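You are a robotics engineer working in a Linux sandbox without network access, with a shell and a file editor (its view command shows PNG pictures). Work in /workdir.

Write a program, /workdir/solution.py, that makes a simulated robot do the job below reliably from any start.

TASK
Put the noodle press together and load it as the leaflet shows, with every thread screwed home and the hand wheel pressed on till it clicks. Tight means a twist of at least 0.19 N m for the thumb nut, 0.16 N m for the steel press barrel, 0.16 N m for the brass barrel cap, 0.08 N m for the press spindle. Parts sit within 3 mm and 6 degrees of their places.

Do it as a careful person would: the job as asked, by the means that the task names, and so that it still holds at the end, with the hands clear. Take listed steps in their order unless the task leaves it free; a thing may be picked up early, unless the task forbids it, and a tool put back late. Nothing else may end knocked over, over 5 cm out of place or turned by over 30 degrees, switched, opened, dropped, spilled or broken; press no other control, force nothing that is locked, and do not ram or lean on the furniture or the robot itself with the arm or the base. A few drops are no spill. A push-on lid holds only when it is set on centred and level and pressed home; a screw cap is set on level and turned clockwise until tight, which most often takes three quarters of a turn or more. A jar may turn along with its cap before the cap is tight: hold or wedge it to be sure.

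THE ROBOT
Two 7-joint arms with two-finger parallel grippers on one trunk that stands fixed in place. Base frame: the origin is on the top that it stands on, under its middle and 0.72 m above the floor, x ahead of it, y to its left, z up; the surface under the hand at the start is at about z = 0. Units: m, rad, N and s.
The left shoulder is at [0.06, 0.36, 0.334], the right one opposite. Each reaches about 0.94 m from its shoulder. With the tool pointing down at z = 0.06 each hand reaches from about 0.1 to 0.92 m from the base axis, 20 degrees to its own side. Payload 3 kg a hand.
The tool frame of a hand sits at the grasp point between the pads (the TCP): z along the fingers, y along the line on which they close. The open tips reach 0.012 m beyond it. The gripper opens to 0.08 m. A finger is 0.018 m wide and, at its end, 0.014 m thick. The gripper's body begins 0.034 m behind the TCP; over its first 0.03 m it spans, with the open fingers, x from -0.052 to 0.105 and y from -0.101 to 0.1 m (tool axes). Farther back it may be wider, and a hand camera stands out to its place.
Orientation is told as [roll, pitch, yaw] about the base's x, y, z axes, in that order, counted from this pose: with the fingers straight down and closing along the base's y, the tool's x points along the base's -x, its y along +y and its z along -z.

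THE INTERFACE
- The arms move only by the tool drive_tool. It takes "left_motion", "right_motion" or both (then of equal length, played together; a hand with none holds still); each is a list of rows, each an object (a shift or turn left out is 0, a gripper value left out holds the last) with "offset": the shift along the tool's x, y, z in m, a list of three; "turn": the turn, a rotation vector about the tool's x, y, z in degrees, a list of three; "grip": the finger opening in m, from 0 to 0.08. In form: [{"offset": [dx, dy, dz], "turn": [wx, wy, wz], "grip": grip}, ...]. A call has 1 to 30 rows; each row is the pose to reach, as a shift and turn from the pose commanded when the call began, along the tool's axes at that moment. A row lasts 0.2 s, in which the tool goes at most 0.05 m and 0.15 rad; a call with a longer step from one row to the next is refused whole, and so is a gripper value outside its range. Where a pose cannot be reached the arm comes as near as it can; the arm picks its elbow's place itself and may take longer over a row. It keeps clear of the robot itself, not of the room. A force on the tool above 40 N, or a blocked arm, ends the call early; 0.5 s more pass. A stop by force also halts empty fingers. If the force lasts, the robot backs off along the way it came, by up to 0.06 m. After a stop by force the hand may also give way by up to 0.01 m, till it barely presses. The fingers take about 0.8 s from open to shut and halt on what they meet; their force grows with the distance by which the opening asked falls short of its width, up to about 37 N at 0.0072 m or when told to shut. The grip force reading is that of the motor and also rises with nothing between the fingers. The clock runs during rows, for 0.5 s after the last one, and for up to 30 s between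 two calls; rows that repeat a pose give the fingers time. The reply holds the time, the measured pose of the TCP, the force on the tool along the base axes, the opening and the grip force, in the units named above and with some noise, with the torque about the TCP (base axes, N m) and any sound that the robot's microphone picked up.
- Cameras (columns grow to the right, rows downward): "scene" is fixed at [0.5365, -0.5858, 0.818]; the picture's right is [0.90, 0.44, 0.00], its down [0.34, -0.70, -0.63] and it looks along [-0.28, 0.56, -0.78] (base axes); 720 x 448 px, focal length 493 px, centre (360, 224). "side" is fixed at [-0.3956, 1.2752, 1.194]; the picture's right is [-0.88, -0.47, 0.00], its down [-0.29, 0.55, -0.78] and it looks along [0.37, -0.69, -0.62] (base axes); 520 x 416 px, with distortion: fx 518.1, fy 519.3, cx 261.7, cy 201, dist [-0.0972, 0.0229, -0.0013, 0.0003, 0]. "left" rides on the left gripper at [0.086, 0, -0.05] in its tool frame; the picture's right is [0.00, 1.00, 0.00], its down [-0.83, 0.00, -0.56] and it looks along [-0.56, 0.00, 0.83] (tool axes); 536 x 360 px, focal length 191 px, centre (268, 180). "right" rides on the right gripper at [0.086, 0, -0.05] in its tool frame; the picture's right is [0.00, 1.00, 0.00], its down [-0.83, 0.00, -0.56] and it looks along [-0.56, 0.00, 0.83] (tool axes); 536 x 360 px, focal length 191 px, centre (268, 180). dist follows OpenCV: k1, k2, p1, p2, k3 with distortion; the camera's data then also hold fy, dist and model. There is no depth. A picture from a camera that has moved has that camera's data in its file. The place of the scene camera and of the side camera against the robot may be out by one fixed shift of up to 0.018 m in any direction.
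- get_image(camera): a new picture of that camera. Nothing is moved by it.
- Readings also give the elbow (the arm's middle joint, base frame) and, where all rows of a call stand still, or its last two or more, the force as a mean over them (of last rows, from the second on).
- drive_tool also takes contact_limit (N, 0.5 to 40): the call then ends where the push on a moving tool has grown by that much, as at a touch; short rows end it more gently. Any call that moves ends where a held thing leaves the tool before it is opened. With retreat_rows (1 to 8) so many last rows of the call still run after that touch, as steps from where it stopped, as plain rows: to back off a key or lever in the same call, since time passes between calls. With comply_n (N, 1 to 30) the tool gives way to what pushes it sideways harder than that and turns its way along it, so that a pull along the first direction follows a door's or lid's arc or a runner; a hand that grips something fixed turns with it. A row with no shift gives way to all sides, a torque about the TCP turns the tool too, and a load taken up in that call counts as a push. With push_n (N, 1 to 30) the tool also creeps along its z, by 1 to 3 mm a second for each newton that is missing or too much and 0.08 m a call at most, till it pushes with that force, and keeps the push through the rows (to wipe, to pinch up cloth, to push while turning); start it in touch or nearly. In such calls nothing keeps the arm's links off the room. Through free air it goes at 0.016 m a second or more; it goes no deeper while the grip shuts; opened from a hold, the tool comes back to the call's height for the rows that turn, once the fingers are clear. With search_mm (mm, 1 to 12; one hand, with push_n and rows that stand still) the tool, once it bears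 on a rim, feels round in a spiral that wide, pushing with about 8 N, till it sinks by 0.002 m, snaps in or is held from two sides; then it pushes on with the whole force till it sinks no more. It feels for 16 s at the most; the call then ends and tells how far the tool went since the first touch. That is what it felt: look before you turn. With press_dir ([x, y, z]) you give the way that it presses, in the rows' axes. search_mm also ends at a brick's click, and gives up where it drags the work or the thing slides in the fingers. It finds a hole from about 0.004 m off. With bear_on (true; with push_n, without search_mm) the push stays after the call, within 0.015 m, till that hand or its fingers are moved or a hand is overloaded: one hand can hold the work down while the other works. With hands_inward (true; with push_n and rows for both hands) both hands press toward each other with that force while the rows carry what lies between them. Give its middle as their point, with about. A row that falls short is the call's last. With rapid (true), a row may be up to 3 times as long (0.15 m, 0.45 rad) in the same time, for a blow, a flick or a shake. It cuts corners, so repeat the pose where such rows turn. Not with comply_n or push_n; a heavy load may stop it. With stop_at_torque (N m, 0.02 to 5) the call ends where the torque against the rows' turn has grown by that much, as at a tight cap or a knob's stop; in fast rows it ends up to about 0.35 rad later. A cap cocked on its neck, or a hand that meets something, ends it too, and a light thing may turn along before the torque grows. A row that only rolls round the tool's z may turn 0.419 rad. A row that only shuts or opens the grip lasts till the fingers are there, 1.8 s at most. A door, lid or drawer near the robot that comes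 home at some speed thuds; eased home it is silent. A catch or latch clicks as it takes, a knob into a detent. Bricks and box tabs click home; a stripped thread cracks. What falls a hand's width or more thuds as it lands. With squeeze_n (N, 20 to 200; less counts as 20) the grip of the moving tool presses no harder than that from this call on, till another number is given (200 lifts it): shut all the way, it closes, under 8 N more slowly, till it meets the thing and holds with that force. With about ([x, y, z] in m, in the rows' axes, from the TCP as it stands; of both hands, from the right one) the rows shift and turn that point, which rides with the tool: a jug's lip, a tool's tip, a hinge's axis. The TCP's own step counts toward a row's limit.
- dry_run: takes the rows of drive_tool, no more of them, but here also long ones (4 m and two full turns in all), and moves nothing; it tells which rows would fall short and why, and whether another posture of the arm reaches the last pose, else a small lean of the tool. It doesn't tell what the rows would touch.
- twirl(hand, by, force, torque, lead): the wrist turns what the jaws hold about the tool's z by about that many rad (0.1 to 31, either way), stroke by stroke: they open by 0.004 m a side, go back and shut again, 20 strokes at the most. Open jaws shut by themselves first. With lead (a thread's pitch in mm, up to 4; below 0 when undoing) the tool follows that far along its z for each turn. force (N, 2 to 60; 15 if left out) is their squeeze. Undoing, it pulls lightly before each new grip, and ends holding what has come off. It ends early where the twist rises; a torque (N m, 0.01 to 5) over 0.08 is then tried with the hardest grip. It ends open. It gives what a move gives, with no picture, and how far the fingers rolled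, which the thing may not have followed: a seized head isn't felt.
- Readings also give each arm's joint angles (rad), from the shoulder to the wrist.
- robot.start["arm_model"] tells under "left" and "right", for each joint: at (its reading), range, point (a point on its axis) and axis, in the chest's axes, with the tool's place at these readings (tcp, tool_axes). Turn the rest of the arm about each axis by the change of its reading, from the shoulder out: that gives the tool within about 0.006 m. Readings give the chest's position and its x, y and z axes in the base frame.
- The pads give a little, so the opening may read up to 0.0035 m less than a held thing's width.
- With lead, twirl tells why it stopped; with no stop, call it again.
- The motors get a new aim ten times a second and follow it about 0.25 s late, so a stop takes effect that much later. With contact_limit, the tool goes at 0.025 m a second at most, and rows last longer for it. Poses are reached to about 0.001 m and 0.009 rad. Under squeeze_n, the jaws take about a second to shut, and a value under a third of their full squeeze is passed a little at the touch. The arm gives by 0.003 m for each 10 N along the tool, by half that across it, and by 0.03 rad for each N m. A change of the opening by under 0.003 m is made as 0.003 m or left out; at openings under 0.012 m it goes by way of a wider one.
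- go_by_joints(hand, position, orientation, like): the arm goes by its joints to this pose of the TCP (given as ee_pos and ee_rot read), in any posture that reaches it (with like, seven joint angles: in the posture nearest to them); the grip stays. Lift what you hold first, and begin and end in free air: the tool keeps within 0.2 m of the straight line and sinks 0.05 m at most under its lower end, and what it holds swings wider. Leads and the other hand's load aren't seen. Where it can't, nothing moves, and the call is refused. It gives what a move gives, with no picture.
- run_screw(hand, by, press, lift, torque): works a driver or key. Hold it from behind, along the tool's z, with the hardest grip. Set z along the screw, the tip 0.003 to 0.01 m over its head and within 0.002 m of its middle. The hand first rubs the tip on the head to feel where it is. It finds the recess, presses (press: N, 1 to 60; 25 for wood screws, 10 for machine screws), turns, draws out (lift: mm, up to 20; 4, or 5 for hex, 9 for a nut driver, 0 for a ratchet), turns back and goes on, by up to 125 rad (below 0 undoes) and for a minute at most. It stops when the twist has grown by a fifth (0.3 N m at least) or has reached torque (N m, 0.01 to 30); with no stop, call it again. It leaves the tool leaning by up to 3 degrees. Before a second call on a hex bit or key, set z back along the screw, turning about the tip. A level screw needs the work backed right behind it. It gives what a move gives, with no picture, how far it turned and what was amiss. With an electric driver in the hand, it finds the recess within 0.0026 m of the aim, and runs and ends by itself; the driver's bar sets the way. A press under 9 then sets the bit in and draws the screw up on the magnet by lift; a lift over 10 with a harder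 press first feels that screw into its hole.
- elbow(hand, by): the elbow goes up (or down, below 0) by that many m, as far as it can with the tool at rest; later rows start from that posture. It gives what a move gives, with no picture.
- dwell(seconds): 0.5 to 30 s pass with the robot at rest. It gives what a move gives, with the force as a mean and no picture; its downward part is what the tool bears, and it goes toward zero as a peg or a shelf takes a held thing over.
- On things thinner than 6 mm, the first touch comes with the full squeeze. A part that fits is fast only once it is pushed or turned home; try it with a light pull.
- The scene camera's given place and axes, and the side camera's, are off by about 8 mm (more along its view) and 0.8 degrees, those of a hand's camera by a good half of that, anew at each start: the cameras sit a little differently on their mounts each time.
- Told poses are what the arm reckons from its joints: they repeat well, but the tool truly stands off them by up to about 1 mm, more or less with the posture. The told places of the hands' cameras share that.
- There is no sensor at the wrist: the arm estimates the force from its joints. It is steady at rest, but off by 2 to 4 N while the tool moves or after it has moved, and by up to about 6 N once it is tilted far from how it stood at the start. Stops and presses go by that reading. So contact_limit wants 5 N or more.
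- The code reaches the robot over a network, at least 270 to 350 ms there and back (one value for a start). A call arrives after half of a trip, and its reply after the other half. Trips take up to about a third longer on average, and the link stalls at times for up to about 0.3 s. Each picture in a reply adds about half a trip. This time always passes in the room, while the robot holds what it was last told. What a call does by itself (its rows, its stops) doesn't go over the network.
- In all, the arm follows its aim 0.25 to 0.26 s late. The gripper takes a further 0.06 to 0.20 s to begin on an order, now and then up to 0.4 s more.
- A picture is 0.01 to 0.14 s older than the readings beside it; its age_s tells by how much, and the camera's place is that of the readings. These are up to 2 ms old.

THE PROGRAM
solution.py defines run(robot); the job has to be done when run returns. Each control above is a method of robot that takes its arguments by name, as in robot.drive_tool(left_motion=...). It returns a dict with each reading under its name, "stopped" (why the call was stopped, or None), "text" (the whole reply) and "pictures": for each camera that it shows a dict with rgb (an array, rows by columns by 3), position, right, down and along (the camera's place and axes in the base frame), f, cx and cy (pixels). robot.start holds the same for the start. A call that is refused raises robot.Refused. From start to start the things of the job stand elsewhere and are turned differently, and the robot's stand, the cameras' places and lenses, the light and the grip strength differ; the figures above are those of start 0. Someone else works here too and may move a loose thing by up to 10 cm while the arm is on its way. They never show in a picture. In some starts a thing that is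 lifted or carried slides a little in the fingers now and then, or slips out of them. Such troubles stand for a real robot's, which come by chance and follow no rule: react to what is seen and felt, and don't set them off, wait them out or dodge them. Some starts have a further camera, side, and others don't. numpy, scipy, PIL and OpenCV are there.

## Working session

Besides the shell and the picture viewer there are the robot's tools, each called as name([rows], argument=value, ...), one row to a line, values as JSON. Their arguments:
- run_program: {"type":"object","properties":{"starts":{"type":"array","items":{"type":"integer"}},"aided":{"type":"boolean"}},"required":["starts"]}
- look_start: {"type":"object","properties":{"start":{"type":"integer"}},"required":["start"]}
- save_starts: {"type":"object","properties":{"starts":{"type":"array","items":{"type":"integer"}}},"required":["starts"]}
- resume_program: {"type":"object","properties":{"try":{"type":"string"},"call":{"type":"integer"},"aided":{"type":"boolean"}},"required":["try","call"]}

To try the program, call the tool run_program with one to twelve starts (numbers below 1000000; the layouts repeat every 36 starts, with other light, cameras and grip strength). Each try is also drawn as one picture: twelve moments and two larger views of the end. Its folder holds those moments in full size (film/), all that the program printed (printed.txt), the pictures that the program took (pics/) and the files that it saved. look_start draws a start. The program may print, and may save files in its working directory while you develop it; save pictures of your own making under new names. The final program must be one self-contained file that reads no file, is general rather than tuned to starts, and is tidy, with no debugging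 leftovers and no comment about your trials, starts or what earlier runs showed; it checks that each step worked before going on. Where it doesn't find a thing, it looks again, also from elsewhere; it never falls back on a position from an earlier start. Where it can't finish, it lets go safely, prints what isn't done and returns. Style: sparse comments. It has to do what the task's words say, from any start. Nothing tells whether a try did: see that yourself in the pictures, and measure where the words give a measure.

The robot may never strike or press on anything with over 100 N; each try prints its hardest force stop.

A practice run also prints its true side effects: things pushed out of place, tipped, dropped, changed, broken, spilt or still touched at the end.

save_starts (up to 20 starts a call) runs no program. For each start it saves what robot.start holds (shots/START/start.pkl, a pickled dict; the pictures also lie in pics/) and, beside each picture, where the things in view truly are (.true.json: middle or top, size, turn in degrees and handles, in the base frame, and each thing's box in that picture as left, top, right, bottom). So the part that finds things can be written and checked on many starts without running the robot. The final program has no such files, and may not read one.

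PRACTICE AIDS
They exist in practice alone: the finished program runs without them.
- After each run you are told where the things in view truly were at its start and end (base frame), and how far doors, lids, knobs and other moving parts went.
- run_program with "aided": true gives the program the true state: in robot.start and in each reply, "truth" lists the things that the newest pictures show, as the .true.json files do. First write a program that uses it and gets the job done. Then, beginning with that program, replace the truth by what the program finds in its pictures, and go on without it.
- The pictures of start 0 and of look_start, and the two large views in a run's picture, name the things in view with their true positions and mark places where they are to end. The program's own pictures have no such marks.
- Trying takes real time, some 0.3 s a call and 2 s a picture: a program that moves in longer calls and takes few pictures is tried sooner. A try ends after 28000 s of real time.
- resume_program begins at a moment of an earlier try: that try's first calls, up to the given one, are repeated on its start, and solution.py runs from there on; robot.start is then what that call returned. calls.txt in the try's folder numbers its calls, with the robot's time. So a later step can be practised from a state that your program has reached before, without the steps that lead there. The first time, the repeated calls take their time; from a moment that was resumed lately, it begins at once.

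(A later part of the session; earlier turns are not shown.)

```bash
cd /workdir; cat dev/kin.py dev/motion.py
```

```text
from collections import namedtuple
from itertools import combinations, islice, product

import cv2
import numpy as np
from scipy.spatial.transform import Rotation

UP = np.array([0.0, 0.0, 1.0])
DOWN = np.diag([-1.0, 1.0, -1.0])
MIRROR = np.diag([1.0, -1.0, 1.0])
UPPER, FORE, CRANK, WRIST, HAND = 0.316, 0.384, 0.0825, 0.088, 0.207
POLE = np.linspace([-0.015, 0.0, 0.06], [-0.17, 0.0, 0.86], 20)
FOOT = np.array([[0, 0, -0.29, 0.078], [0, 0, -0.21, 0.066], [0, 0, -0.14, 0.06], [0, 0, -0.07, 0.06],
                 *([x, y, -0.315, 0.055] for x in (-0.04, -0.1) for y in (-0.042, 0.042))])
PARKED = np.array([-0.85, -0.25, 0, 2.45, 0, 0.94, -0.8])
RESTS = np.array([[-0.25, 0, 2.36, 0, 1.03], [-0.25, 0, 2.0, 0, 1.39]])


def turn(axis, angle):
    """Rotation matrices about x (0), y (1) or z (2) for an array of angles."""
    angle = np.asarray(angle, float)
    out = np.zeros(angle.shape + (3, 3))
    i, j = (axis + 1) % 3, (axis + 2) % 3
    out[..., axis, axis] = 1
    out[..., i, i] = out[..., j, j] = np.cos(angle)
    out[..., j, i] = np.sin(angle)
    out[..., i, j] = -np.sin(angle)
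    return out


class Chain:
    def __init__(self, side, start):
        model = start['arm_model'][side]
        self.flip = MIRROR if side == 'left' else np.eye(3)
        self.shoulder = np.array(start['chest position']) + model['point'][0]
        self.low, self.high = np.array(model['range']).T

    def frames(self, q):
        q = np.atleast_2d(q)
        upper = turn(2, q[:, 0]) @ turn(1, q[:, 1]) @ turn(2, q[:, 2])
        elbow = upper @ [CRANK, 0, UPPER]
        fore = upper @ turn(1, q[:, 3])
        wrist = elbow + fore @ [-CRANK, 0, FORE]
        roll = fore @ turn(2, q[:, 4])
        head = roll @ turn(1, q[:, 5])
        tool = head @ turn(2, q[:, 6])
        tcp = wrist + head @ [-WRIST, 0, HAND]
        return upper, elbow, fore, wrist, roll, head, tool, tcp

    def postures(self, p, R, q7):
        """The upper arm's axes and the last four joints that give a pose, for those values of the last that can."""
        head = R @ turn(2, -q7)
        wrist = p - head @ [-WRIST, 0, HAND]
        a, b = np.hypot(UPPER, CRANK), np.hypot(FORE, CRANK)
        bend = ((wrist ** 2).sum(1) - a * a - b * b) / (2 * a * b)
        q4 = np.arctan2(CRANK, UPPER) + np.arctan2(CRANK, FORE) + np.arccos(np.clip(bend, -1, 1))
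        v = turn(1, -q4) @ [CRANK, 0, UPPER] + [-CRANK, 0, FORE]
        seen = np.einsum('nji,nj->ni', head, wrist)
        sine = -seen[:, 1] / v[:, 0]
        ok = (abs(bend) < 1) & (abs(sine) < 1)
        head, q4, q7, v, seen, sine = (x[ok] for x in (head, q4, q7, v, seen, sine))
        q5 = np.arcsin(sine)
        q6 = wrap(np.arctan2(v[:, 0] * np.cos(q5), v[:, 2]) - np.arctan2(seen[:, 0], seen[:, 2]) - 1.3) + 1.3
        return head @ turn(1, -q6) @ turn(2, -q5) @ turn(1, -q4), np.stack([q4, q5, q6, q7], 1)

    def solve(self, p, R):
        """Postures within the joint ranges that give a pose, among them those with the elbow's plane upright."""
        p, R = self.flip @ (p - self.shoulder), self.flip @ R @ self.flip
        u, last = self.postures(p, R, np.arange(self.low[6], self.high[6], 0.05))
        tip, q7 = u[:, 2, 1], last[:, 3]
        i = np.flatnonzero((tip[:-1] * tip[1:] < 0) & (np.diff(q7) < 0.06))
        u, last = (np.concatenate(x) for x in zip((u, last), self.postures(p, R, q7[i] + 0.05 * tip[i] / (tip[i] - tip[i + 1]))))
        out = np.concatenate([np.c_[np.arctan2(s * u[:, 1, 2], s * u[:, 0, 2]), s * np.arccos(np.clip(u[:, 2, 2], -1, 1)),
                                    np.arctan2(s * u[:, 2, 1], -s * u[:, 2, 0]), last] for s in (1, -1)])
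        return out[((out > self.low) & (out < self.high)).all(1)]


def wrap(angle):
    return (angle + np.pi) % (2 * np.pi) - np.pi


def down(yaw):
    return turn(2, yaw) @ DOWN


def unit(v):
    return np.asarray(v, float) / np.linalg.norm(v)


def lean(direction, angle):
    """The rotation that tips the vertical toward a level direction."""
    return Rotation.from_rotvec(angle * unit(np.cross(UP, direction))).as_matrix()


def angle_between(A, B):
    return np.arccos(np.clip(((A * B).sum((-1, -2)) - 1) / 2, -1, 1))


def block(*planes):
    """A convex block as ten planes (normal, distance)."""
    return np.resize(np.array(planes, float), (10, 4))


def prism(points, yaw=0.0, *cuts):
    """An upright eight-sided block round some points."""
    a = yaw + np.arange(8) * np.pi / 4
    normals = np.vstack([np.c_[np.cos(a), np.sin(a), 0 * a], UP])
    return block(*np.c_[normals, (np.asarray(points) @ normals.T).max(0)], *cuts)


def clearance(blocks, centres, radii):
    """The least gap between convex blocks and each set of balls, up to 0.06."""
    gap, blocks = np.full(centres.shape[:-2], 0.06), np.reshape(blocks, (-1, 10, 4))
    low, high = centres.reshape(-1, 3).min(0), centres.reshape(-1, 3).max(0)
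    least = (blocks[..., :3] @ (high + low) - abs(blocks[..., :3]) @ (high - low)) / 2 - blocks[..., 3]
    for planes in blocks[least.max(1) < 0.06 + np.max(radii)]:
        distance = (centres @ planes[:, :3].T - planes[:, 3]).max(-1) - radii
        gap = np.minimum(gap, distance.min(-1))
    return gap


def ball_gap(centres, radii, others, other_radii):
    apart = np.linalg.norm(centres[..., :, None, :] - others[..., None, :, :], axis=-1)
    return (apart - radii[:, None] - other_radii).min((-1, -2))


def hand_balls(opening):
    """Balls (x, y, z, radius) that cover the hand, in the tool's axes."""
    balls = [(x, y, -0.048, 0.014) for x in (-0.008, 0.008) for y in np.linspace(-0.088, 0.088, 11)]
    balls += [(0, y, -0.072, 0.032) for y in np.linspace(-0.072, 0.072, 7)]
    balls += [(0, y, -0.125, 0.045) for y in (-0.045, 0, 0.045)] + [(0, 0, -0.17, 0.05)]
    balls += [(0.088, 0, -0.054, 0.024), (0.06, 0, -0.07, 0.016), (-0.032, 0, -0.054, 0.02)]
    for s in (-1, 1):
        balls += [(x, s * (opening / 2 + y), z, r) for x in (-0.004, 0.004)
                  for y, z, r in ((0.007, 0.005, 0.007), (0.008, -0.005, 0.008), (0.014, -0.022, 0.012))]
    return np.array(balls)


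def hand_gap(p, R, blocks, balls):
    return clearance(blocks, p[..., None, :] + balls[:, :3] @ R.swapaxes(-1, -2), balls[:, 3])


def picture_axes(picture):
    return Rotation.from_matrix(np.stack([picture[k] for k in ('right', 'down', 'along')], 1)).as_matrix()


def mounting(shots):
    """From (picture, p, R): the camera's place and axes on the tool, and the shift and skew of the pose readings."""
    axes, places = np.array([picture_axes(x[0]) for x in shots]), np.array([x[0]['position'] - x[1] for x in shots])
    R, skew = np.array([x[2] for x in shots]), np.eye(3)
    for _ in range(12):
        mount = Rotation.from_matrix((skew @ R).swapaxes(1, 2) @ axes).mean().as_matrix()
        skew = Rotation.from_matrix(axes @ (R @ mount).swapaxes(1, 2)).mean().as_matrix()
    slopes = np.vstack([np.c_[skew @ x, np.eye(3)] for x in R] + [np.diag([0, 0, 0, 0.1, 0.1, 1])[3:]])
    solved = np.linalg.lstsq(slopes, np.r_[places.ravel(), 0, 0, 0], rcond=None)[0]
    return (solved[:3], mount), solved[3:], skew


def straight(p0, R0, p1, R1, speed=0.22):
    """The poses, one to a row, along a straight line."""
    twist = Rotation.from_matrix(R0.T @ R1).as_rotvec()
    count = int(max(np.linalg.norm(p1 - p0) / (0.2 * speed), np.linalg.norm(twist) / 0.13)) + 1
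    return [(p0 + (p1 - p0) * f, R0 @ Rotation.from_rotvec(twist * f).as_matrix()) for f in np.arange(1, count + 1) / count]


class Setback(Exception):
    pass


class Arm(Chain):
    def __init__(self, bot, side):
        super().__init__(side, bot.robot.start)
        self.bot, self.side = bot, side
        self.outward = 1 if side == 'left' else -1
        self.shift, self.skew, self.mount, self.lens = np.zeros(3), np.eye(3), None, Lens()
        self.held, self.hold, self.load, self.failures = None, None, np.zeros((0, 4)), 0

    def reading(self, name):
        return np.array(self.bot.last[f'{self.side}_{name}'])

    p = property(lambda self: self.reading('ee_pos') + self.shift)
    R = property(lambda self: self.skew @ Rotation.from_euler('xyz', self.reading('ee_rot')).as_matrix() @ DOWN)
    q = property(lambda self: self.reading('joint angles'))
    force = property(lambda self: self.reading('wrist_force'))
    opening = property(lambda self: float(self.reading('opening')))
    twin = property(lambda self: next(arm for arm in self.bot.arms if arm is not self))

    def poses(self, Q):
        tool, tcp = self.frames(Q)[6:]
        return tcp @ self.flip + self.shoulder, self.flip @ tool @ self.flip

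    def balls(self, Q):
        """Balls that cover the arm: 12 for its foot and upper arm, 5 for its forearm, 4 for its wrist, 6 for its hand."""
        Q = np.atleast_2d(Q)
        upper, elbow, fore, wrist, roll, head, tool, tcp = self.frames(Q)
        across, bend = 0.07 * turn(2, Q[:, 0])[:, :, 1], elbow - CRANK * fore[:, :, 0]
        crown = wrist - WRIST * head[:, :, 0]
        parts = [(0 * elbow + foot[:3], foot[3]) for foot in FOOT]
        parts += [(across, 0.06), (-across, 0.06), (0.11 * upper[:, :, 2], 0.06), (0.22 * upper[:, :, 2], 0.06)]
        parts += [(elbow, 0.1)] + [(bend + (wrist - bend) * f, 0.062) for f in (0.25, 0.45, 0.65, 0.85)]
        parts += [(wrist, 0.058), (wrist - 0.07 * self.outward * roll[:, :, 1], 0.055),
                  (crown - 0.035 * head[:, :, 2], 0.05), (crown + 0.03 * head[:, :, 2], 0.05)]
        parts += [(tcp + tool @ np.array(at), r) for at, r in (
            ((0, -0.07, -0.07), 0.036), ((0, 0, -0.09), 0.045), ((0, 0.07, -0.07), 0.036),
            ((0.088, 0, -0.054), 0.024), ((0, -0.04, -0.005), 0.018), ((0, 0.04, -0.005), 0.018))]
        centres, radii = zip(*parts)
        return np.stack(centres, 1) @ self.flip + self.shoulder, np.array(radii)

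    def gaps(self, Q, blocks, twin_q):
        """The least gap to the robot's own body, and that of the arm's links to the room."""
        centres, radii = self.balls(Q)
        own = ball_gap(centres[:, 17:], radii[17:], centres[:, :12], radii[:12])
        others, other_radii = self.twin.balls(twin_q)
        others, other_radii = np.vstack([others[0], POLE]), np.r_[other_radii + 0.028, np.full(len(POLE), 0.04)]
        own = np.minimum(own, ball_gap(centres[:, 10:], radii[10:], others, other_radii))
        return own, clearance(blocks, centres[:, 13:21], radii[13:21])

    def strain(self, Q, blocks):
        """A cost for each posture: low in the middle of the joints' ranges and away from everything."""
        margin = np.minimum(Q - self.low, self.high - Q)
        own, room = self.gaps(Q, blocks, PARKED)
        cost = 2 * (np.clip(1 - margin / [0.3, 0.3, 0.3, 0.2, 0.3, 0.3, 0.5], 0, 1) ** 2).sum(1)
        cost += abs(Q[:, 2]) + 0.6 * abs(Q[:, 4]) + 0.5 * np.clip(abs(Q[:, 0]) - 1.8, 0, 9) + 3 * np.clip(0.9 - Q[:, 3], 0, 9)
        cost += 4 * np.clip(1 - own / 0.05, 0, 9) ** 2 + 4 * np.clip(1 - room / 0.04, 0, 9) ** 2
        return np.where((own > 0.005) & (room > 0.005) & (margin.min(1) > 0.02), cost, np.inf)

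    def posture(self, poses, blocks):
        """The best posture for the first pose from which the following ones are reached smoothly, and its cost."""
        later = None
        for p, R in reversed(poses):
            Q = self.solve(p, R)
            Q = Q[(abs(Q[:, 2]) < 1.3) & (abs(Q[:, 4]) < 1.45)]
            cost = self.strain(Q, blocks) if len(Q) else np.zeros(0)
            if later is not None and len(Q):
                step = np.linalg.norm(Q[:, None] - later[0], axis=-1)
                cost = (np.maximum(cost[:, None], later[1]) + np.where(step > 1.2, np.inf, 0.5 * step)).min(1)
            later = Q[cost < np.inf], cost[cost < np.inf]
            if not len(later[0]):
                return None, np.inf
        return later[0][later[1].argmin()], later[1].min()

    def rows(self, poses):
        p0, R0, twist, rows = self.p, self.R, np.zeros(3), []
        for p, R in poses:
            short = Rotation.from_matrix(R0.T @ R).as_rotvec()
            long = short * (1 - 2 * np.pi / max(np.linalg.norm(short), 1e-9))
            twist = min(short, long, key=lambda way: np.linalg.norm(way - twist))
            rows.append({'offset': list(R0.T @ (p - p0)), 'turn': list(np.degrees(twist))})
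        return rows

    def reaches(self, poses):
        picked = [poses[i] for i in np.unique(np.linspace(0, len(poses) - 1, 30).round().astype(int))]
        try:
            return 'every row is in reach' in self.bot.ask('dry_run', **{self.side + '_motion': self.rows(picked)})
        except self.bot.robot.Refused:
            return False

    def play(self, rows, **options):
        stopped = self.bot.call('drive_tool', **{self.side + '_motion': rows}, **options)['stopped']
        if self.held and 'left the tool' in (stopped or ''):
            self.lose()
        return stopped

    def drive(self, poses, grip=None, **options):
        """Plays poses as rows; tells whether the tool got to the last."""
        while poses:
            rows, (p, R), poses = self.rows(poses[:20]), poses[:20][-1], poses[20:]
            if grip is not None:
                rows = [dict(row, grip=float(grip)) for row in rows]
            if self.play(rows, **options) or np.linalg.norm(self.p - p) > 0.005 or angle_between(self.R, R) > 0.02 + 0.03 * (not poses):
                return False
        return True

    def line(self, p=None, R=None, speed=0.22, rest=0, **options):
        poses = straight(self.p, self.R, self.p if p is None else p, self.R if R is None else R, speed)
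        return self.drive(poses + poses[-1:] * rest, **options)

    def move(self, *pose, **options):
        if not self.line(*pose, **options):
            raise Setback(f'the {self.side} hand did not get where it was sent')

    def roll(self, angle):
        count = int(abs(angle) / 0.35) + 1
        if self.play([{'turn': [0, 0, np.degrees(angle) * min(i + 1, count) / count]} for i in range(count + 1)]):
            raise Setback(f'the {self.side} hand could not roll')

    def carry(self, part, *hold):
        """Notes what the hand holds, with its place and axes in the tool's."""
        self.held, self.hold, self.load = part, hold, np.zeros((0, 4))
        if part:
            points = Thing(part.name, *hold).cloud()
            self.load = np.insert(points[::len(points) // 40 + 1], 3, 0.015 if part.name == 'dish' else 0.001, axis=1)

    def lose(self):
        part = self.held
        part.p, part.sure = (self.p + self.R @ self.hold[0]) * [1, 1, 0], False
        self.carry(None)
        raise Setback('it is not in the fingers')

    def grip(self, opening, **options):
        self.play([{'grip': float(np.clip(opening, 0, 0.08))}], **options)

    def swing(self, q0, q1, start):
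        """The tool's poses, one to a row, while the joints go evenly from q0 to q1."""
        p, R = self.poses(np.linspace(q0, q1, 200))
        fade = np.linspace(1, 0, 200)[:, None]
        p = p + (start[0] - p[0]) * fade
        R = Rotation.from_rotvec(Rotation.from_matrix(start[1] @ R[0].T).as_rotvec() * fade).as_matrix() @ R
        way = np.cumsum(np.maximum(np.linalg.norm(np.diff(p, axis=0), axis=1) / 0.04, angle_between(R[1:], R[:-1]) / 0.11))
        picked = np.searchsorted(way, np.linspace(0, way[-1], int(way[-1]) + 2)[1:] - 1e-9) + 1
        return [(p[i], R[i]) for i in picked]

    def sweep_gap(self, q0, q1, blocks):
        """The least gap to the room on an even way between two postures; 0 if that comes near the robot itself."""
        Q = np.linspace(q0, q1, int(abs(q1 - q0).max() / 0.05) + 4)
        own, room = self.gaps(Q, blocks, self.twin.q)
        if own.min() < min(own[0], own[-1], 0.02) - 0.005:
            return 0
        return min(hand_gap(*self.poses(Q), blocks, np.vstack([hand_balls(self.opening), self.load])).min(), room.min())

    def lifted(self, q, p, R):
        """(height, posture) as the tool rises from a pose, as far as it can."""
        out = []
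        for height in (0, 0.025, 0.05, 0.08, 0.11, 0.15, 0.2, 0.25):
            Q = self.solve(p + height * UP, R)
            Q = Q[abs(Q - q)[:, 3:].max(1) < 0.8]
            cost = 0.3 * np.linalg.norm(Q - q, axis=1) + self.strain(Q, []) if len(Q) else np.array([np.inf])
            if cost.min() == np.inf:
                break
            q = Q[cost.argmin()]
            out.append((height, q))
        return out or [(0, q)]

    def routes(self, goal, blocks):
        """Ways to a posture, each as legs of poses: rise, swing (by way of a rest posture if need be), sink."""
        p, R = (x[0] for x in self.poses(goal))
        starts, ends = self.lifted(self.q, self.p, self.R), self.lifted(goal, p, R)
        pairs = sorted(((a, b) for a in starts for b in ends), key=lambda pair: pair[0][0] ** 1.3 + pair[1][0] ** 1.3)
        for rest, gap in ((None, 0.02), (RESTS[0], 0.012), (RESTS[1], 0.012), (None, 0.005), (RESTS[0], 0.003)):
            if rest is None:
                vias, (a, b) = [], next(((a, b) for a, b in pairs if self.sweep_gap(a[1], b[1], blocks) > gap), (None, None))
            else:
                vias = [np.r_[np.clip(x[0], -1.0, 1.0), rest, x[6]] for x in (starts[-1][1], goal)]
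                a = next((a for a in starts if self.sweep_gap(a[1], vias[0], blocks) > gap), None)
                b = next((b for b in ends if self.sweep_gap(vias[1], b[1], blocks) > gap), None)
            if a and b and (not vias or self.sweep_gap(*vias, blocks) > gap):
                (rise, q), (sink, end) = a, b
                legs = [straight(self.p, self.R, self.p + rise * UP, self.R)] if rise else []
                for stop in vias + [end]:
                    legs.append(self.swing(q, stop, legs[-1][-1] if legs else (self.p, self.R)))
                    q = stop
                yield legs + [straight(*legs[-1][-1], p, R)] * bool(sink)

    def travel(self, goal, blocks, then=(), grip=None):
        """Goes to a posture's pose, if the poses that are to follow are in reach as well."""
        for legs in self.routes(goal, blocks):
            if self.reaches(sum(legs, []) + list(then)):
                if not all(self.drive(leg, grip=grip if leg is legs[-1] else None) for leg in legs):
                    raise Setback(f'the {self.side} arm was held up on its way')
                return True
        return False
```

```bash
cd /workdir; cat dev/vision.py dev/shapes.py
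```

```text
class Lathe:
    """A turned solid from its outline of (radius, height) in mm; a single pair is only a drawn circle."""

    def __init__(self, *outline, at=(0, 0), smooth=()):
        self.outline, self.at = np.array(outline, float) / 1000, np.r_[at, 0] / 1000
        radius, height = self.outline.T
        self.low = self.at + [-radius.max(), -radius.max(), height.min()]
        self.high = self.at + [radius.max(), radius.max(), height.max()]
        self.section = np.zeros((int(np.ptp(height) / 2e-4) + 3, int(radius.max() / 2e-4) + 3), np.uint8)
        cv2.fillPoly(self.section, [np.round((self.outline - [0, height.min()]) / 2e-4 + [0, 1]).astype(np.int32)], 1)
        self.section = cv2.erode(self.section, np.ones((3, 3), np.uint8)) > 0
        points, tangents = [], []
        for i, (r, z) in enumerate(self.outline):
            if r > 0 and i not in smooth:
                a = np.linspace(0, 2 * np.pi, 4 * int(3 + r / 0.0019), endpoint=False)
                points.append(np.c_[r * np.cos(a), r * np.sin(a), 0 * a + z] + self.at)
                tangents.append(np.c_[-np.sin(a), np.cos(a), 0 * a])
        self.creases = np.vstack(points), np.vstack(tangents)
        a = np.arange(16) * np.pi / 8
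        self.skin = self.at + np.array([[r * np.cos(b), r * np.sin(b), z] for b in a
                                        for r, z in (self.outline + np.roll(self.outline, 1, 0)) / 2])

    def inside(self, points):
        row = np.round((points[..., 2] - self.low[2]) / 2e-4 + 1).astype(int)
        column = np.round(np.hypot(points[..., 0] - self.at[0], points[..., 1] - self.at[1]) / 2e-4).astype(int)
        return self.section[row.clip(0, len(self.section) - 1), column.clip(0, self.section.shape[1] - 1)]

    def edges(self, eye):
        out, eye = [self.creases], eye - self.at
        for (r0, z0), (r1, z1) in zip(self.outline, self.outline[1:]):
            if z1 - z0 > 0.0025 and r0 > 0:
                cosine = (r0 + (r1 - r0) / (z1 - z0) * (eye[2] - z0)) / max(np.hypot(eye[0], eye[1]), 1e-6)
                for a in np.arctan2(eye[1], eye[0]) + np.arccos(cosine) * np.array([-1, 1]) if abs(cosine) < 1 else ():
                    out.append(stroke(self.at + [r0 * np.cos(a), r0 * np.sin(a), z0],
                                      self.at + [r1 * np.cos(a), r1 * np.sin(a), z1]))
        return [np.vstack(x) for x in zip(*out)]


class Block:
    """A box in mm from its half widths and heights, with a square hole of some half width from above."""

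    def __init__(self, half, bottom, top, at=(0, 0), hole=0.0):
        self.at, self.hole = np.r_[at, 0] / 1000, hole / 1000
        self.low = self.at + np.r_[-half[0], -half[1], bottom] / 1000
        self.high = self.at + np.r_[half[0], half[1], top] / 1000
        lines = []
        for size in [half] + [(hole, hole)] * bool(hole):
            corners = np.array([[1, 1, 0], [-1, 1, 0], [-1, -1, 0], [1, -1, 0]]) * np.r_[size, 0] / 1000 + self.at
            for a, b in zip(corners, np.roll(corners, 1, 0)):
                lines.append(stroke(a + self.high[2] * UP, b + self.high[2] * UP))
                if size is half:
                    lines.append(stroke(a + self.low[2] * UP, b + self.low[2] * UP))
                    lines.append(stroke(a + self.low[2] * UP, a + self.high[2] * UP))
        self.creases = [np.vstack(x) for x in zip(*lines)]
        self.skin = 0.8 * self.creases[0][::4] * [1, 1, 0] + 0.2 * self.at + self.high[2] * UP

    def inside(self, points):
        within = ((points > self.low + 2e-4) & (points < self.high - 2e-4)).all(-1)
        return within & (abs(points - self.at)[..., :2].max(-1) > self.hole + 2e-4) if self.hole else within

    def edges(self, eye):
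        return self.creases


class Ramp:
    """A sheet in mm that rises along x from its front edge."""

    def __init__(self, half, depth, top):
        self.low, self.high = np.array([0, -half, 0]) / 1000, np.array([depth, half, top]) / 1000
        corners = np.array([[0, -half, 0], [0, half, 0], [depth, half, top], [depth, -half, top]]) / 1000
        self.creases = [np.vstack(x) for x in zip(*map(stroke, corners, np.roll(corners, 1, 0)))]
        self.skin = 0.98 * self.creases[0][::8] + 0.02 * corners.mean(0)

    def inside(self, points):
        return points[..., 2] < points[..., 0] * self.high[2] / self.high[0] - 5e-4

    def edges(self, eye):
        return self.creases


def stroke(a, b):
    count = int(np.linalg.norm(b - a) / 0.00243) + 1
    return a + (b - a) * (np.arange(count)[:, None] + 0.5) / count, np.tile(unit(b - a), (count, 1))


class Thing:
    """A shape at a pose; `free` holds the shifts and turns that a fit may give it, each as large as is likely."""

    def __init__(self, name, p, R=np.eye(3), shape=None):
        self.name, self.shape = name, shape or SHAPES[name]
        self.p, self.R, self.sure = np.array(p, float), np.array(R, float), True
        self.free = ON_TABLE if name in ANGULAR or self.lying else ON_TABLE[:2]

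    yaw = property(lambda self: np.arctan2(self.R[1, 0], self.R[0, 0]))
    axis = property(lambda self: self.R[:, 2])
    tilt = property(lambda self: np.arccos(np.clip(self.R[2, 2], -1, 1)))
    lying = property(lambda self: abs(self.R[2, 2]) < 0.85)
    middle = property(lambda self: self.at((self.shape[0].low + self.shape[0].high) / 2))

    def at(self, local):
        return self.p + np.asarray(local, float) @ self.R.T

    def cloud(self):
        return self.at(np.vstack([solid.creases[0] for solid in self.shape]))

    def blocks(self):
        if self.name == 'leaflet':
            slope = unit(self.R @ np.cross(self.shape[0].high * [1, 0, 1], [0, 1, 0]))
            return [prism(self.cloud(), self.yaw, np.r_[slope, slope @ self.p])]
        return [prism(self.at(solid.creases[0]), self.yaw) for solid in self.shape]

    def covers(self, other):
        return np.linalg.norm(self.middle - other.middle) < 0.3 and clearance(self.blocks(), other.middle[None], 0) < 0.002

    def moved(self, twist):
        self.p = self.p + twist[:3]
        self.R = Rotation.from_rotvec(twist[3:]).as_matrix() @ self.R

    def hides(self, points, eye):
        points, eye = (points - self.p) @ self.R, (eye - self.p) @ self.R
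        length = np.linalg.norm(eye - points, axis=1)
        rays = (eye - points) / length[:, None] + 1e-12
        hidden = np.zeros(len(points), bool)
        for solid in self.shape:
            a, b = (solid.low - points) / rays, (solid.high - points) / rays
            enter, leave = np.minimum(a, b).max(1).clip(3e-4), np.minimum(np.maximum(a, b).min(1), length)
            hit = np.flatnonzero((leave > enter) & ~hidden)
            steps = np.linspace(enter[hit], leave[hit], 40, axis=1)
            hidden[hit] = solid.inside(points[hit, None] + steps[..., None] * rays[hit, None]).any(1)
        return hidden

    def visible(self, eye, others=(), framed=None):
        edges = [solid.edges((eye - self.p) @ self.R) for solid in self.shape]
        points, tangents = (np.vstack(x) for x in zip(*edges))
        points, tangents = self.at(points), tangents @ self.R.T
        keep = framed(points) if framed else np.ones(len(points), bool)
        for thing in (self, *others):
            keep[keep] = ~thing.hides(points[keep], eye)
        return points[keep], tangents[keep]

    def colours(self, view, others=()):
        """The logarithms of the colours that a view shows on the thing, against those of the table."""
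        points = self.at(np.vstack([solid.skin for solid in self.shape]))
        points = points[view.shows(points)]
        for thing in (self, *view.fingers, *others):
            points = points[~thing.hides(points, view.eye)]
        pixels = np.round(view.project(points)).astype(int)
        return np.log((view.rgb[pixels[:, 1], pixels[:, 0]] + 10.0) / (view.lens.grey + 10))

    def outline(self, view, others=()):
        """Points on the edges that a view can see, with the edges' normals in the picture."""
        points, tangents = self.visible(view.eye, (*view.fingers, *others), view.shows)
        along = view.project(points + 1e-4 * tangents) - view.project(points)
        length = np.linalg.norm(along, axis=1)
        keep = length > 0.3e-4 * view.f / np.linalg.norm(points - view.eye, axis=1)
        return points[keep], (along[:, ::-1] * [-1, 1])[keep] / length[keep, None]


class Lens:
    """How a camera truly sits against its told place: a shift and a turn along the picture's axes."""

    def __init__(self):
        self.error, self.grey, self.tuned = np.zeros(6), np.ones(3), False


class View:
    def __init__(self, picture, lens, mount=None, opening=0.08):
        self.rgb, self.lens = picture['rgb'], lens
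        self.f, self.centre = picture['f'], np.array([picture['cx'], picture['cy']]) - 0.5
        self.told = np.array(picture['position'])
        self.told_axes = picture_axes(picture)
        self.fingers = ()
        if mount is not None:
            self.R = self.told_axes @ mount[1].T
            self.p = self.told - self.R @ mount[0]
            self.fingers = (Thing('fingers', self.p, self.R, finger_shape(opening * 1000)),)
        self.soft = cv2.GaussianBlur(np.sqrt(self.rgb.astype(np.float32) + 12), (0, 0), 0.7)
        gx, gy = (cv2.Sobel(self.soft, cv2.CV_32F, *order, scale=1 / 8) for order in ((1, 0), (0, 1)))
        power = (gx * gx + gy * gy).sum(2)
        self.noise = max(float(np.sqrt(np.percentile(power, 30))), 0.015)
        scale = cv2.dilate(power, np.ones((3, 3), np.uint8)) + (3 * self.noise + 0.03) ** 2
        grain = np.dstack([(gx * gx - gy * gy).sum(2) / scale, 2 * (gx * gy).sum(2) / scale])
        self.grain = cv2.GaussianBlur(grain, (0, 0), 0.5)

    eye = property(lambda self: self.told + self.told_axes @ self.lens.error[:3])
    axes = property(lambda self: self.told_axes @ Rotation.from_rotvec(self.lens.error[3:]).as_matrix())

    def project(self, points):
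        local = (points - self.eye) @ self.axes
        return self.centre + self.f * local[..., :2] / local[..., 2:].clip(1e-3)

    def shows(self, points, border=4):
        pixels = self.project(points)
        return ((pixels > border) & (pixels < np.array(self.rgb.shape[1::-1]) - 1 - border)).all(-1)

    def rays(self, pixels):
        rays = np.concatenate([(pixels - self.centre) / self.f, np.ones_like(pixels[..., :1])], -1) @ self.axes.T
        return rays / np.linalg.norm(rays, axis=-1, keepdims=True)

    def sharpness(self, z):
        """For each pixel, how finely it shows a level plane; 0 on the fingers and at the picture's rim."""
        rows, columns = self.rgb.shape[:2]
        rays = self.rays(np.dstack(np.meshgrid(np.arange(3.5, columns, 8), np.arange(3.5, rows, 8))))
        fine = rays[..., 2].clip(None, 0) ** 4 * (0.3 / max(self.eye[2] - z, 0.1)) ** 2 / (rays @ self.axes[:, 2])
        fine = cv2.resize(fine.astype(np.float32), (columns, rows))
        for hand in self.fingers:
            for solid in hand.shape:
                cv2.fillConvexPoly(fine, cv2.convexHull(self.project(hand.at(solid.creases[0])).astype(np.int32)), 0)
        return cv2.erode(fine, np.ones((7, 7), np.uint8), borderValue=0)

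    def plain(self):
        """1 where the picture shows bare table: no edges and the table's colour."""
        red, green, blue = cv2.split(np.log(self.soft ** 2 / (self.lens.grey + 12).astype(np.float32)))
        smooth = cv2.blur(cv2.magnitude(*cv2.split(self.grain)), (3, 3)) < 0.3
        return (smooth & (abs(red - green) < 0.12) & (abs(green - blue) < 0.15) & (green > -0.65)).astype(np.float32)

    def pixel_size(self, point):
        return (point - self.eye) @ self.axes[:, 2] / self.f

    def lens_levers(self, points, lever):
        return -np.c_[lever @ self.told_axes, np.cross(points - self.eye, lever) @ self.axes]

    def offsets(self, points, normals, reach):
        """How far along each normal the picture's nearest clear edge lies, and how clear it is."""
        steps = np.arange(-reach - 1.5, reach + 1.6, 0.5)
        pixels = self.project(points)[:, None] + steps[:, None] * normals[:, None]
        aside = (normals[:, ::-1] * [1, -1])[:, None]
        profile = sum(sample(self.soft, pixels + k * aside) for k in (-0.8, 0, 0.8)) / 3
        slope = np.linalg.norm(profile[:, 2:] - profile[:, :-2], axis=2)
        before, here, after, steps = slope[:, :-2], slope[:, 1:-1], slope[:, 2:], steps[2:-2]
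        clear = here ** 2 / (here ** 2 + (3 * self.noise + 0.05) ** 2)
        worth = ((here >= before) & (here > after)) * clear * here ** 0.3 * np.exp(-0.7 * (steps / reach) ** 2)
        rows, best = np.arange(len(points)), worth.argmax(1)
        a, b, c = before[rows, best], here[rows, best], after[rows, best]
        offset = steps[best] + 0.25 * ((a - c) / np.minimum(a - 2 * b + c, -1e-6)).clip(-1, 1)
        return offset, clear[rows, best] * (worth[rows, best] > 0)


def sample(image, pixels):
    pixels = np.asarray(pixels, np.float32)
    flat = pixels.reshape(len(pixels), -1, 2)
    values = cv2.remap(image, flat, None, cv2.INTER_LINEAR, borderMode=cv2.BORDER_REPLICATE)
    return values.reshape(pixels.shape[:-1] + image.shape[2:])


def finger_shape(opening):
    return [Block((24, 102), -60, -34)] + [
        Block((11, half), low, high, at=(0, s * (opening / 2 + middle))) for s in (-1, 1)
        for half, middle, low, high in ((8, 7, -10, 13.5), (10, 14, -24, -10), (14, 15, -45, -24))]


def pulls(thing, view, others, reach):
    """For each edge point: its pull in pixels, its weight, and how the picture moves along the normal with it."""
    points, normals = thing.outline(view, others)
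    if len(points) < 8:
        return None
    offset, weight = view.offsets(points, normals, reach)
    local = (points - view.eye) @ view.axes
    lever = np.c_[normals, -(normals * local[:, :2]).sum(1) / local[:, 2]] * view.f / local[:, 2:]
    return points, offset, weight, lever @ view.axes.T


def adjust(things, views, others=(), reaches=(3, 2, 1.5, 1.5), lenses=()):
    """Draws the things' edges onto those of the pictures, moving the things and the given lenses."""
    sizes = [len(thing.free) for thing in things] + [6] * len(lenses)
    slots = [slice(end - size, end) for size, end in zip(sizes, np.cumsum(sizes))]
    total = np.zeros(sum(sizes))
    for slot, lens in zip(slots[len(things):], lenses):
        total[slot] = lens.error / LENS_SPREAD
    for reach in reaches:
        rows, wanted, weights = [], [], []
        for view in views:
            for thing, slot in zip(things, slots):
                found = pulls(thing, view, [x for x in others if x is not thing], reach)
                if found is None:
                    continue
                points, offset, weight, lever = found
                row = np.zeros((len(points), len(total)))
                row[:, slot] = np.c_[lever, np.cross(points - thing.p, lever)] @ thing.free.T
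                if view.lens in lenses:
                    row[:, slots[len(things) + lenses.index(view.lens)]] = view.lens_levers(points, lever) * LENS_SPREAD
                rows.append(row), wanted.append(offset), weights.append(weight)
        if not rows:
            return
        rows, wanted, weights = np.vstack(rows), np.concatenate(wanted), np.concatenate(weights)
        step = np.zeros(len(total))
        for _ in range(6):
            weighted = rows.T * weights / (1 + ((rows @ step - wanted) / (0.3 * reach)) ** 2)
            step = np.linalg.solve(weighted @ rows + np.eye(len(total)), weighted @ wanted - total)
        total += step
        for thing, slot in zip(things, slots):
            thing.moved(step[slot] @ thing.free)
        for slot, lens in zip(slots[len(things):], lenses):
            lens.error = total[slot] * LENS_SPREAD


def agreement(thing, views, others=(), shifts=np.zeros((1, 3)), most=400):
    """How well the pictures' edges run along the thing's, for each of some shifts of it: about 0 to 0.8."""
    total, count = np.zeros(len(shifts)), 0
    for view in views:
        points, normals = thing.outline(view, others)
        if len(points) < 8:
            continue
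        keep = np.linspace(0, len(points) - 1, min(most, len(points))).astype(int)
        points, (nx, ny) = points[keep], normals[keep].T
        grain = sample(view.grain, view.project(points[:, None] + shifts))
        weight = len(normals) / view.pixel_size(thing.p)
        total += weight * np.einsum('nsk,nk->s', grain, np.c_[nx * nx - ny * ny, 2 * nx * ny]) / len(points)
        count += weight
    return total / max(count, 1e-9)


def grid(first, second, radius, step):
    a = np.arange(-int(radius / step), int(radius / step) + 1) * step
    u, v = (x.ravel() for x in np.meshgrid(a, a))
    keep = np.hypot(u, v) <= radius
    return u[keep, None] * first + v[keep, None] * second


def search(thing, views, radius, turns=(0.0,), others=()):
    """Slides and turns a thing over the table to where it fits best; gives the agreement there."""
    step = max(1.2 * min(view.pixel_size(thing.p) for view in views), radius / 25)
    shifts = grid(*np.eye(3)[:2], radius, step)
    R, best = thing.R, (-1.0, 0, thing.R)
    for angle in turns:
        thing.R = turn(2, angle) @ R
        score = agreement(thing, views, others, shifts, 120)
        if score.max() > best[0]:
            best = score.max(), shifts[score.argmax()], thing.R
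    thing.p, thing.R = thing.p + best[1], best[2]
    adjust([thing], views, others)
    return agreement(thing, views, others)[0]


ON_TABLE = np.array([[0.01, 0, 0, 0, 0, 0], [0, 0.01, 0, 0, 0, 0], [0, 0, 0, 0, 0, 0.2]])
LENS_SPREAD = np.array([0.004, 0.004, 0.005, 0.007, 0.007, 0.007])
ANGULAR = ('base', 'bridge', 'rack', 'leg', 'leaflet')
SPAN = 0.068
SHAPES = {
    'base': [Block((83, 50.5), 0, 10), Lathe((34.3, 10), (38.2, 10), (38.2, 13.2), (34.3, 13.2)),
             *(Block((11.3, 11.3), 10, 30, at=(x, 0), hole=7.3) for x in (-68, 68))],
    'leaflet': [Ramp(210, 218, 242)],
    'rack': [Block((75, 24), 0, 5), *(Block((13.8, 13.8), 5, 22, at=(x, 0), hole=9.1) for x in (-50, 0, 50))],
    'dish': [Lathe((0, 0), (33, 0), (44, 16), (44, 22), (41, 22), (41, 16.3), (30.6, 4.3), (0, 4.3))],
    'leg': [Block((7, 7), 0, 63), Lathe((0, 63), (4, 63), (4, 85.5), (0, 85.5))],
    'bridge': [Lathe((18, 0), (32, 0), (32, 9), (25.5, 9), (25.5, 19.5), (22.7, 19.5), (22.7, 9), (18, 9)),
               *(Block((27, 13), 0, 9, at=(x, 0)) for x in (-56, 56)), *(Lathe((4.4, 9), at=(x, 0)) for x in (-68, 68))],
    'nut': [Lathe((4.1, 0), (8, 0), (8, 5), (13.15, 5), (13.15, 15), (4.1, 15))],
    'die': [Lathe((0, 0), (22, 0), (22, 7.5), (0, 7.5))],
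    'ring': [Lathe((18.6, 0), (22, 0), (22, 7.5), (18.6, 7.5))],
    'barrel': [Lathe((18.5, 0), (29, 0), (29, 17.3), (22.6, 17.3), (22.6, 64), (19.9, 64), (18.5, 62.2), smooth=(0,))],
    'dough': [Lathe((0, 0), (16.9, 0), (16.9, 32.5), (0, 32.5))],
    'piston': [Lathe((0, 0), (18, 0), (18, 11.2), (7.9, 11.2), (7.9, 21.8), (0, 21.8))],
    'cap': [Lathe((6.3, 0), (27, 0), (27, 15.6), (11.9, 15.6), (11.9, 26), (7.1, 26), (6.3, 24.4), smooth=(0,))],
    'spindle': [Lathe((0, 0), (5.7, 0), (5.7, 36.3), (12.1, 36.3), (12.1, 47.8), (3.6, 47.8), (3.6, 59), (0, 59), smooth=(2, 5))],
    'wheel': [Lathe((0, 0), (26.3, 0), (26.3, 14.5), (8.2, 17), (0, 17))],
}
# How well a thing's edges usually show, and its colour against the table: log red/green, green/blue and brightness.
LOOKS = {'base': (0.38, 0, 0.01, 0.05), 'leaflet': (0.45, 0.04, 0.05, 0.17), 'rack': (0.35, 0.22, 0.28, -0.35),
         'dish': (0.5, -0.31, 0.48, -0.31), 'leg': (0.35, 0, 0, 0), 'bridge': (0.45, -0.29, -0.22, -0.35),
         'nut': (0.55, 0.23, 0.69, -0.28), 'die': (0.66, 0.22, 0.69, -0.23), 'ring': (0.57, 0.62, 0.05, -0.35),
         'barrel': (0.4, 0, 0, -0.16), 'dough': (0.44, 0.03, 0.06, 0.45), 'piston': (0.46, 0.24, 0.32, -0.19),
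         'cap': (0.53, 0.24, 0.77, -0.36), 'spindle': (0.27, 0, 0, -0.24), 'wheel': (0.5, 0.01, 0.19, -0.67)}
TURNS = {'leaflet': np.radians(np.arange(-10, 11)), 'base': np.arange(60) * np.pi / 60, 'rack': np.arange(60) * np.pi / 60,
         'bridge': np.arange(48) * np.pi / 48}
# The tilts in degrees at which a part comes to rest, other than upright.
LIES = {'leg': (90,), 'nut': (90, 180), 'barrel': (98, 180), 'dough': (90,), 'piston': (90, 134, 180), 'cap': (90, 180),
        'spindle': (80, 97), 'wheel': (90, 180)}


def resting(name, point, tilt=0, yaw=0.0):
    """A thing that rests at some tilt with its middle over a point."""
    thing = Thing(name, [0, 0, 0], turn(2, yaw) @ turn(1, np.radians(tilt)))
    thing.p = point - np.r_[thing.middle[:2], thing.cloud()[:, 2].min()] if tilt else np.array(point, float)
    return thing
```

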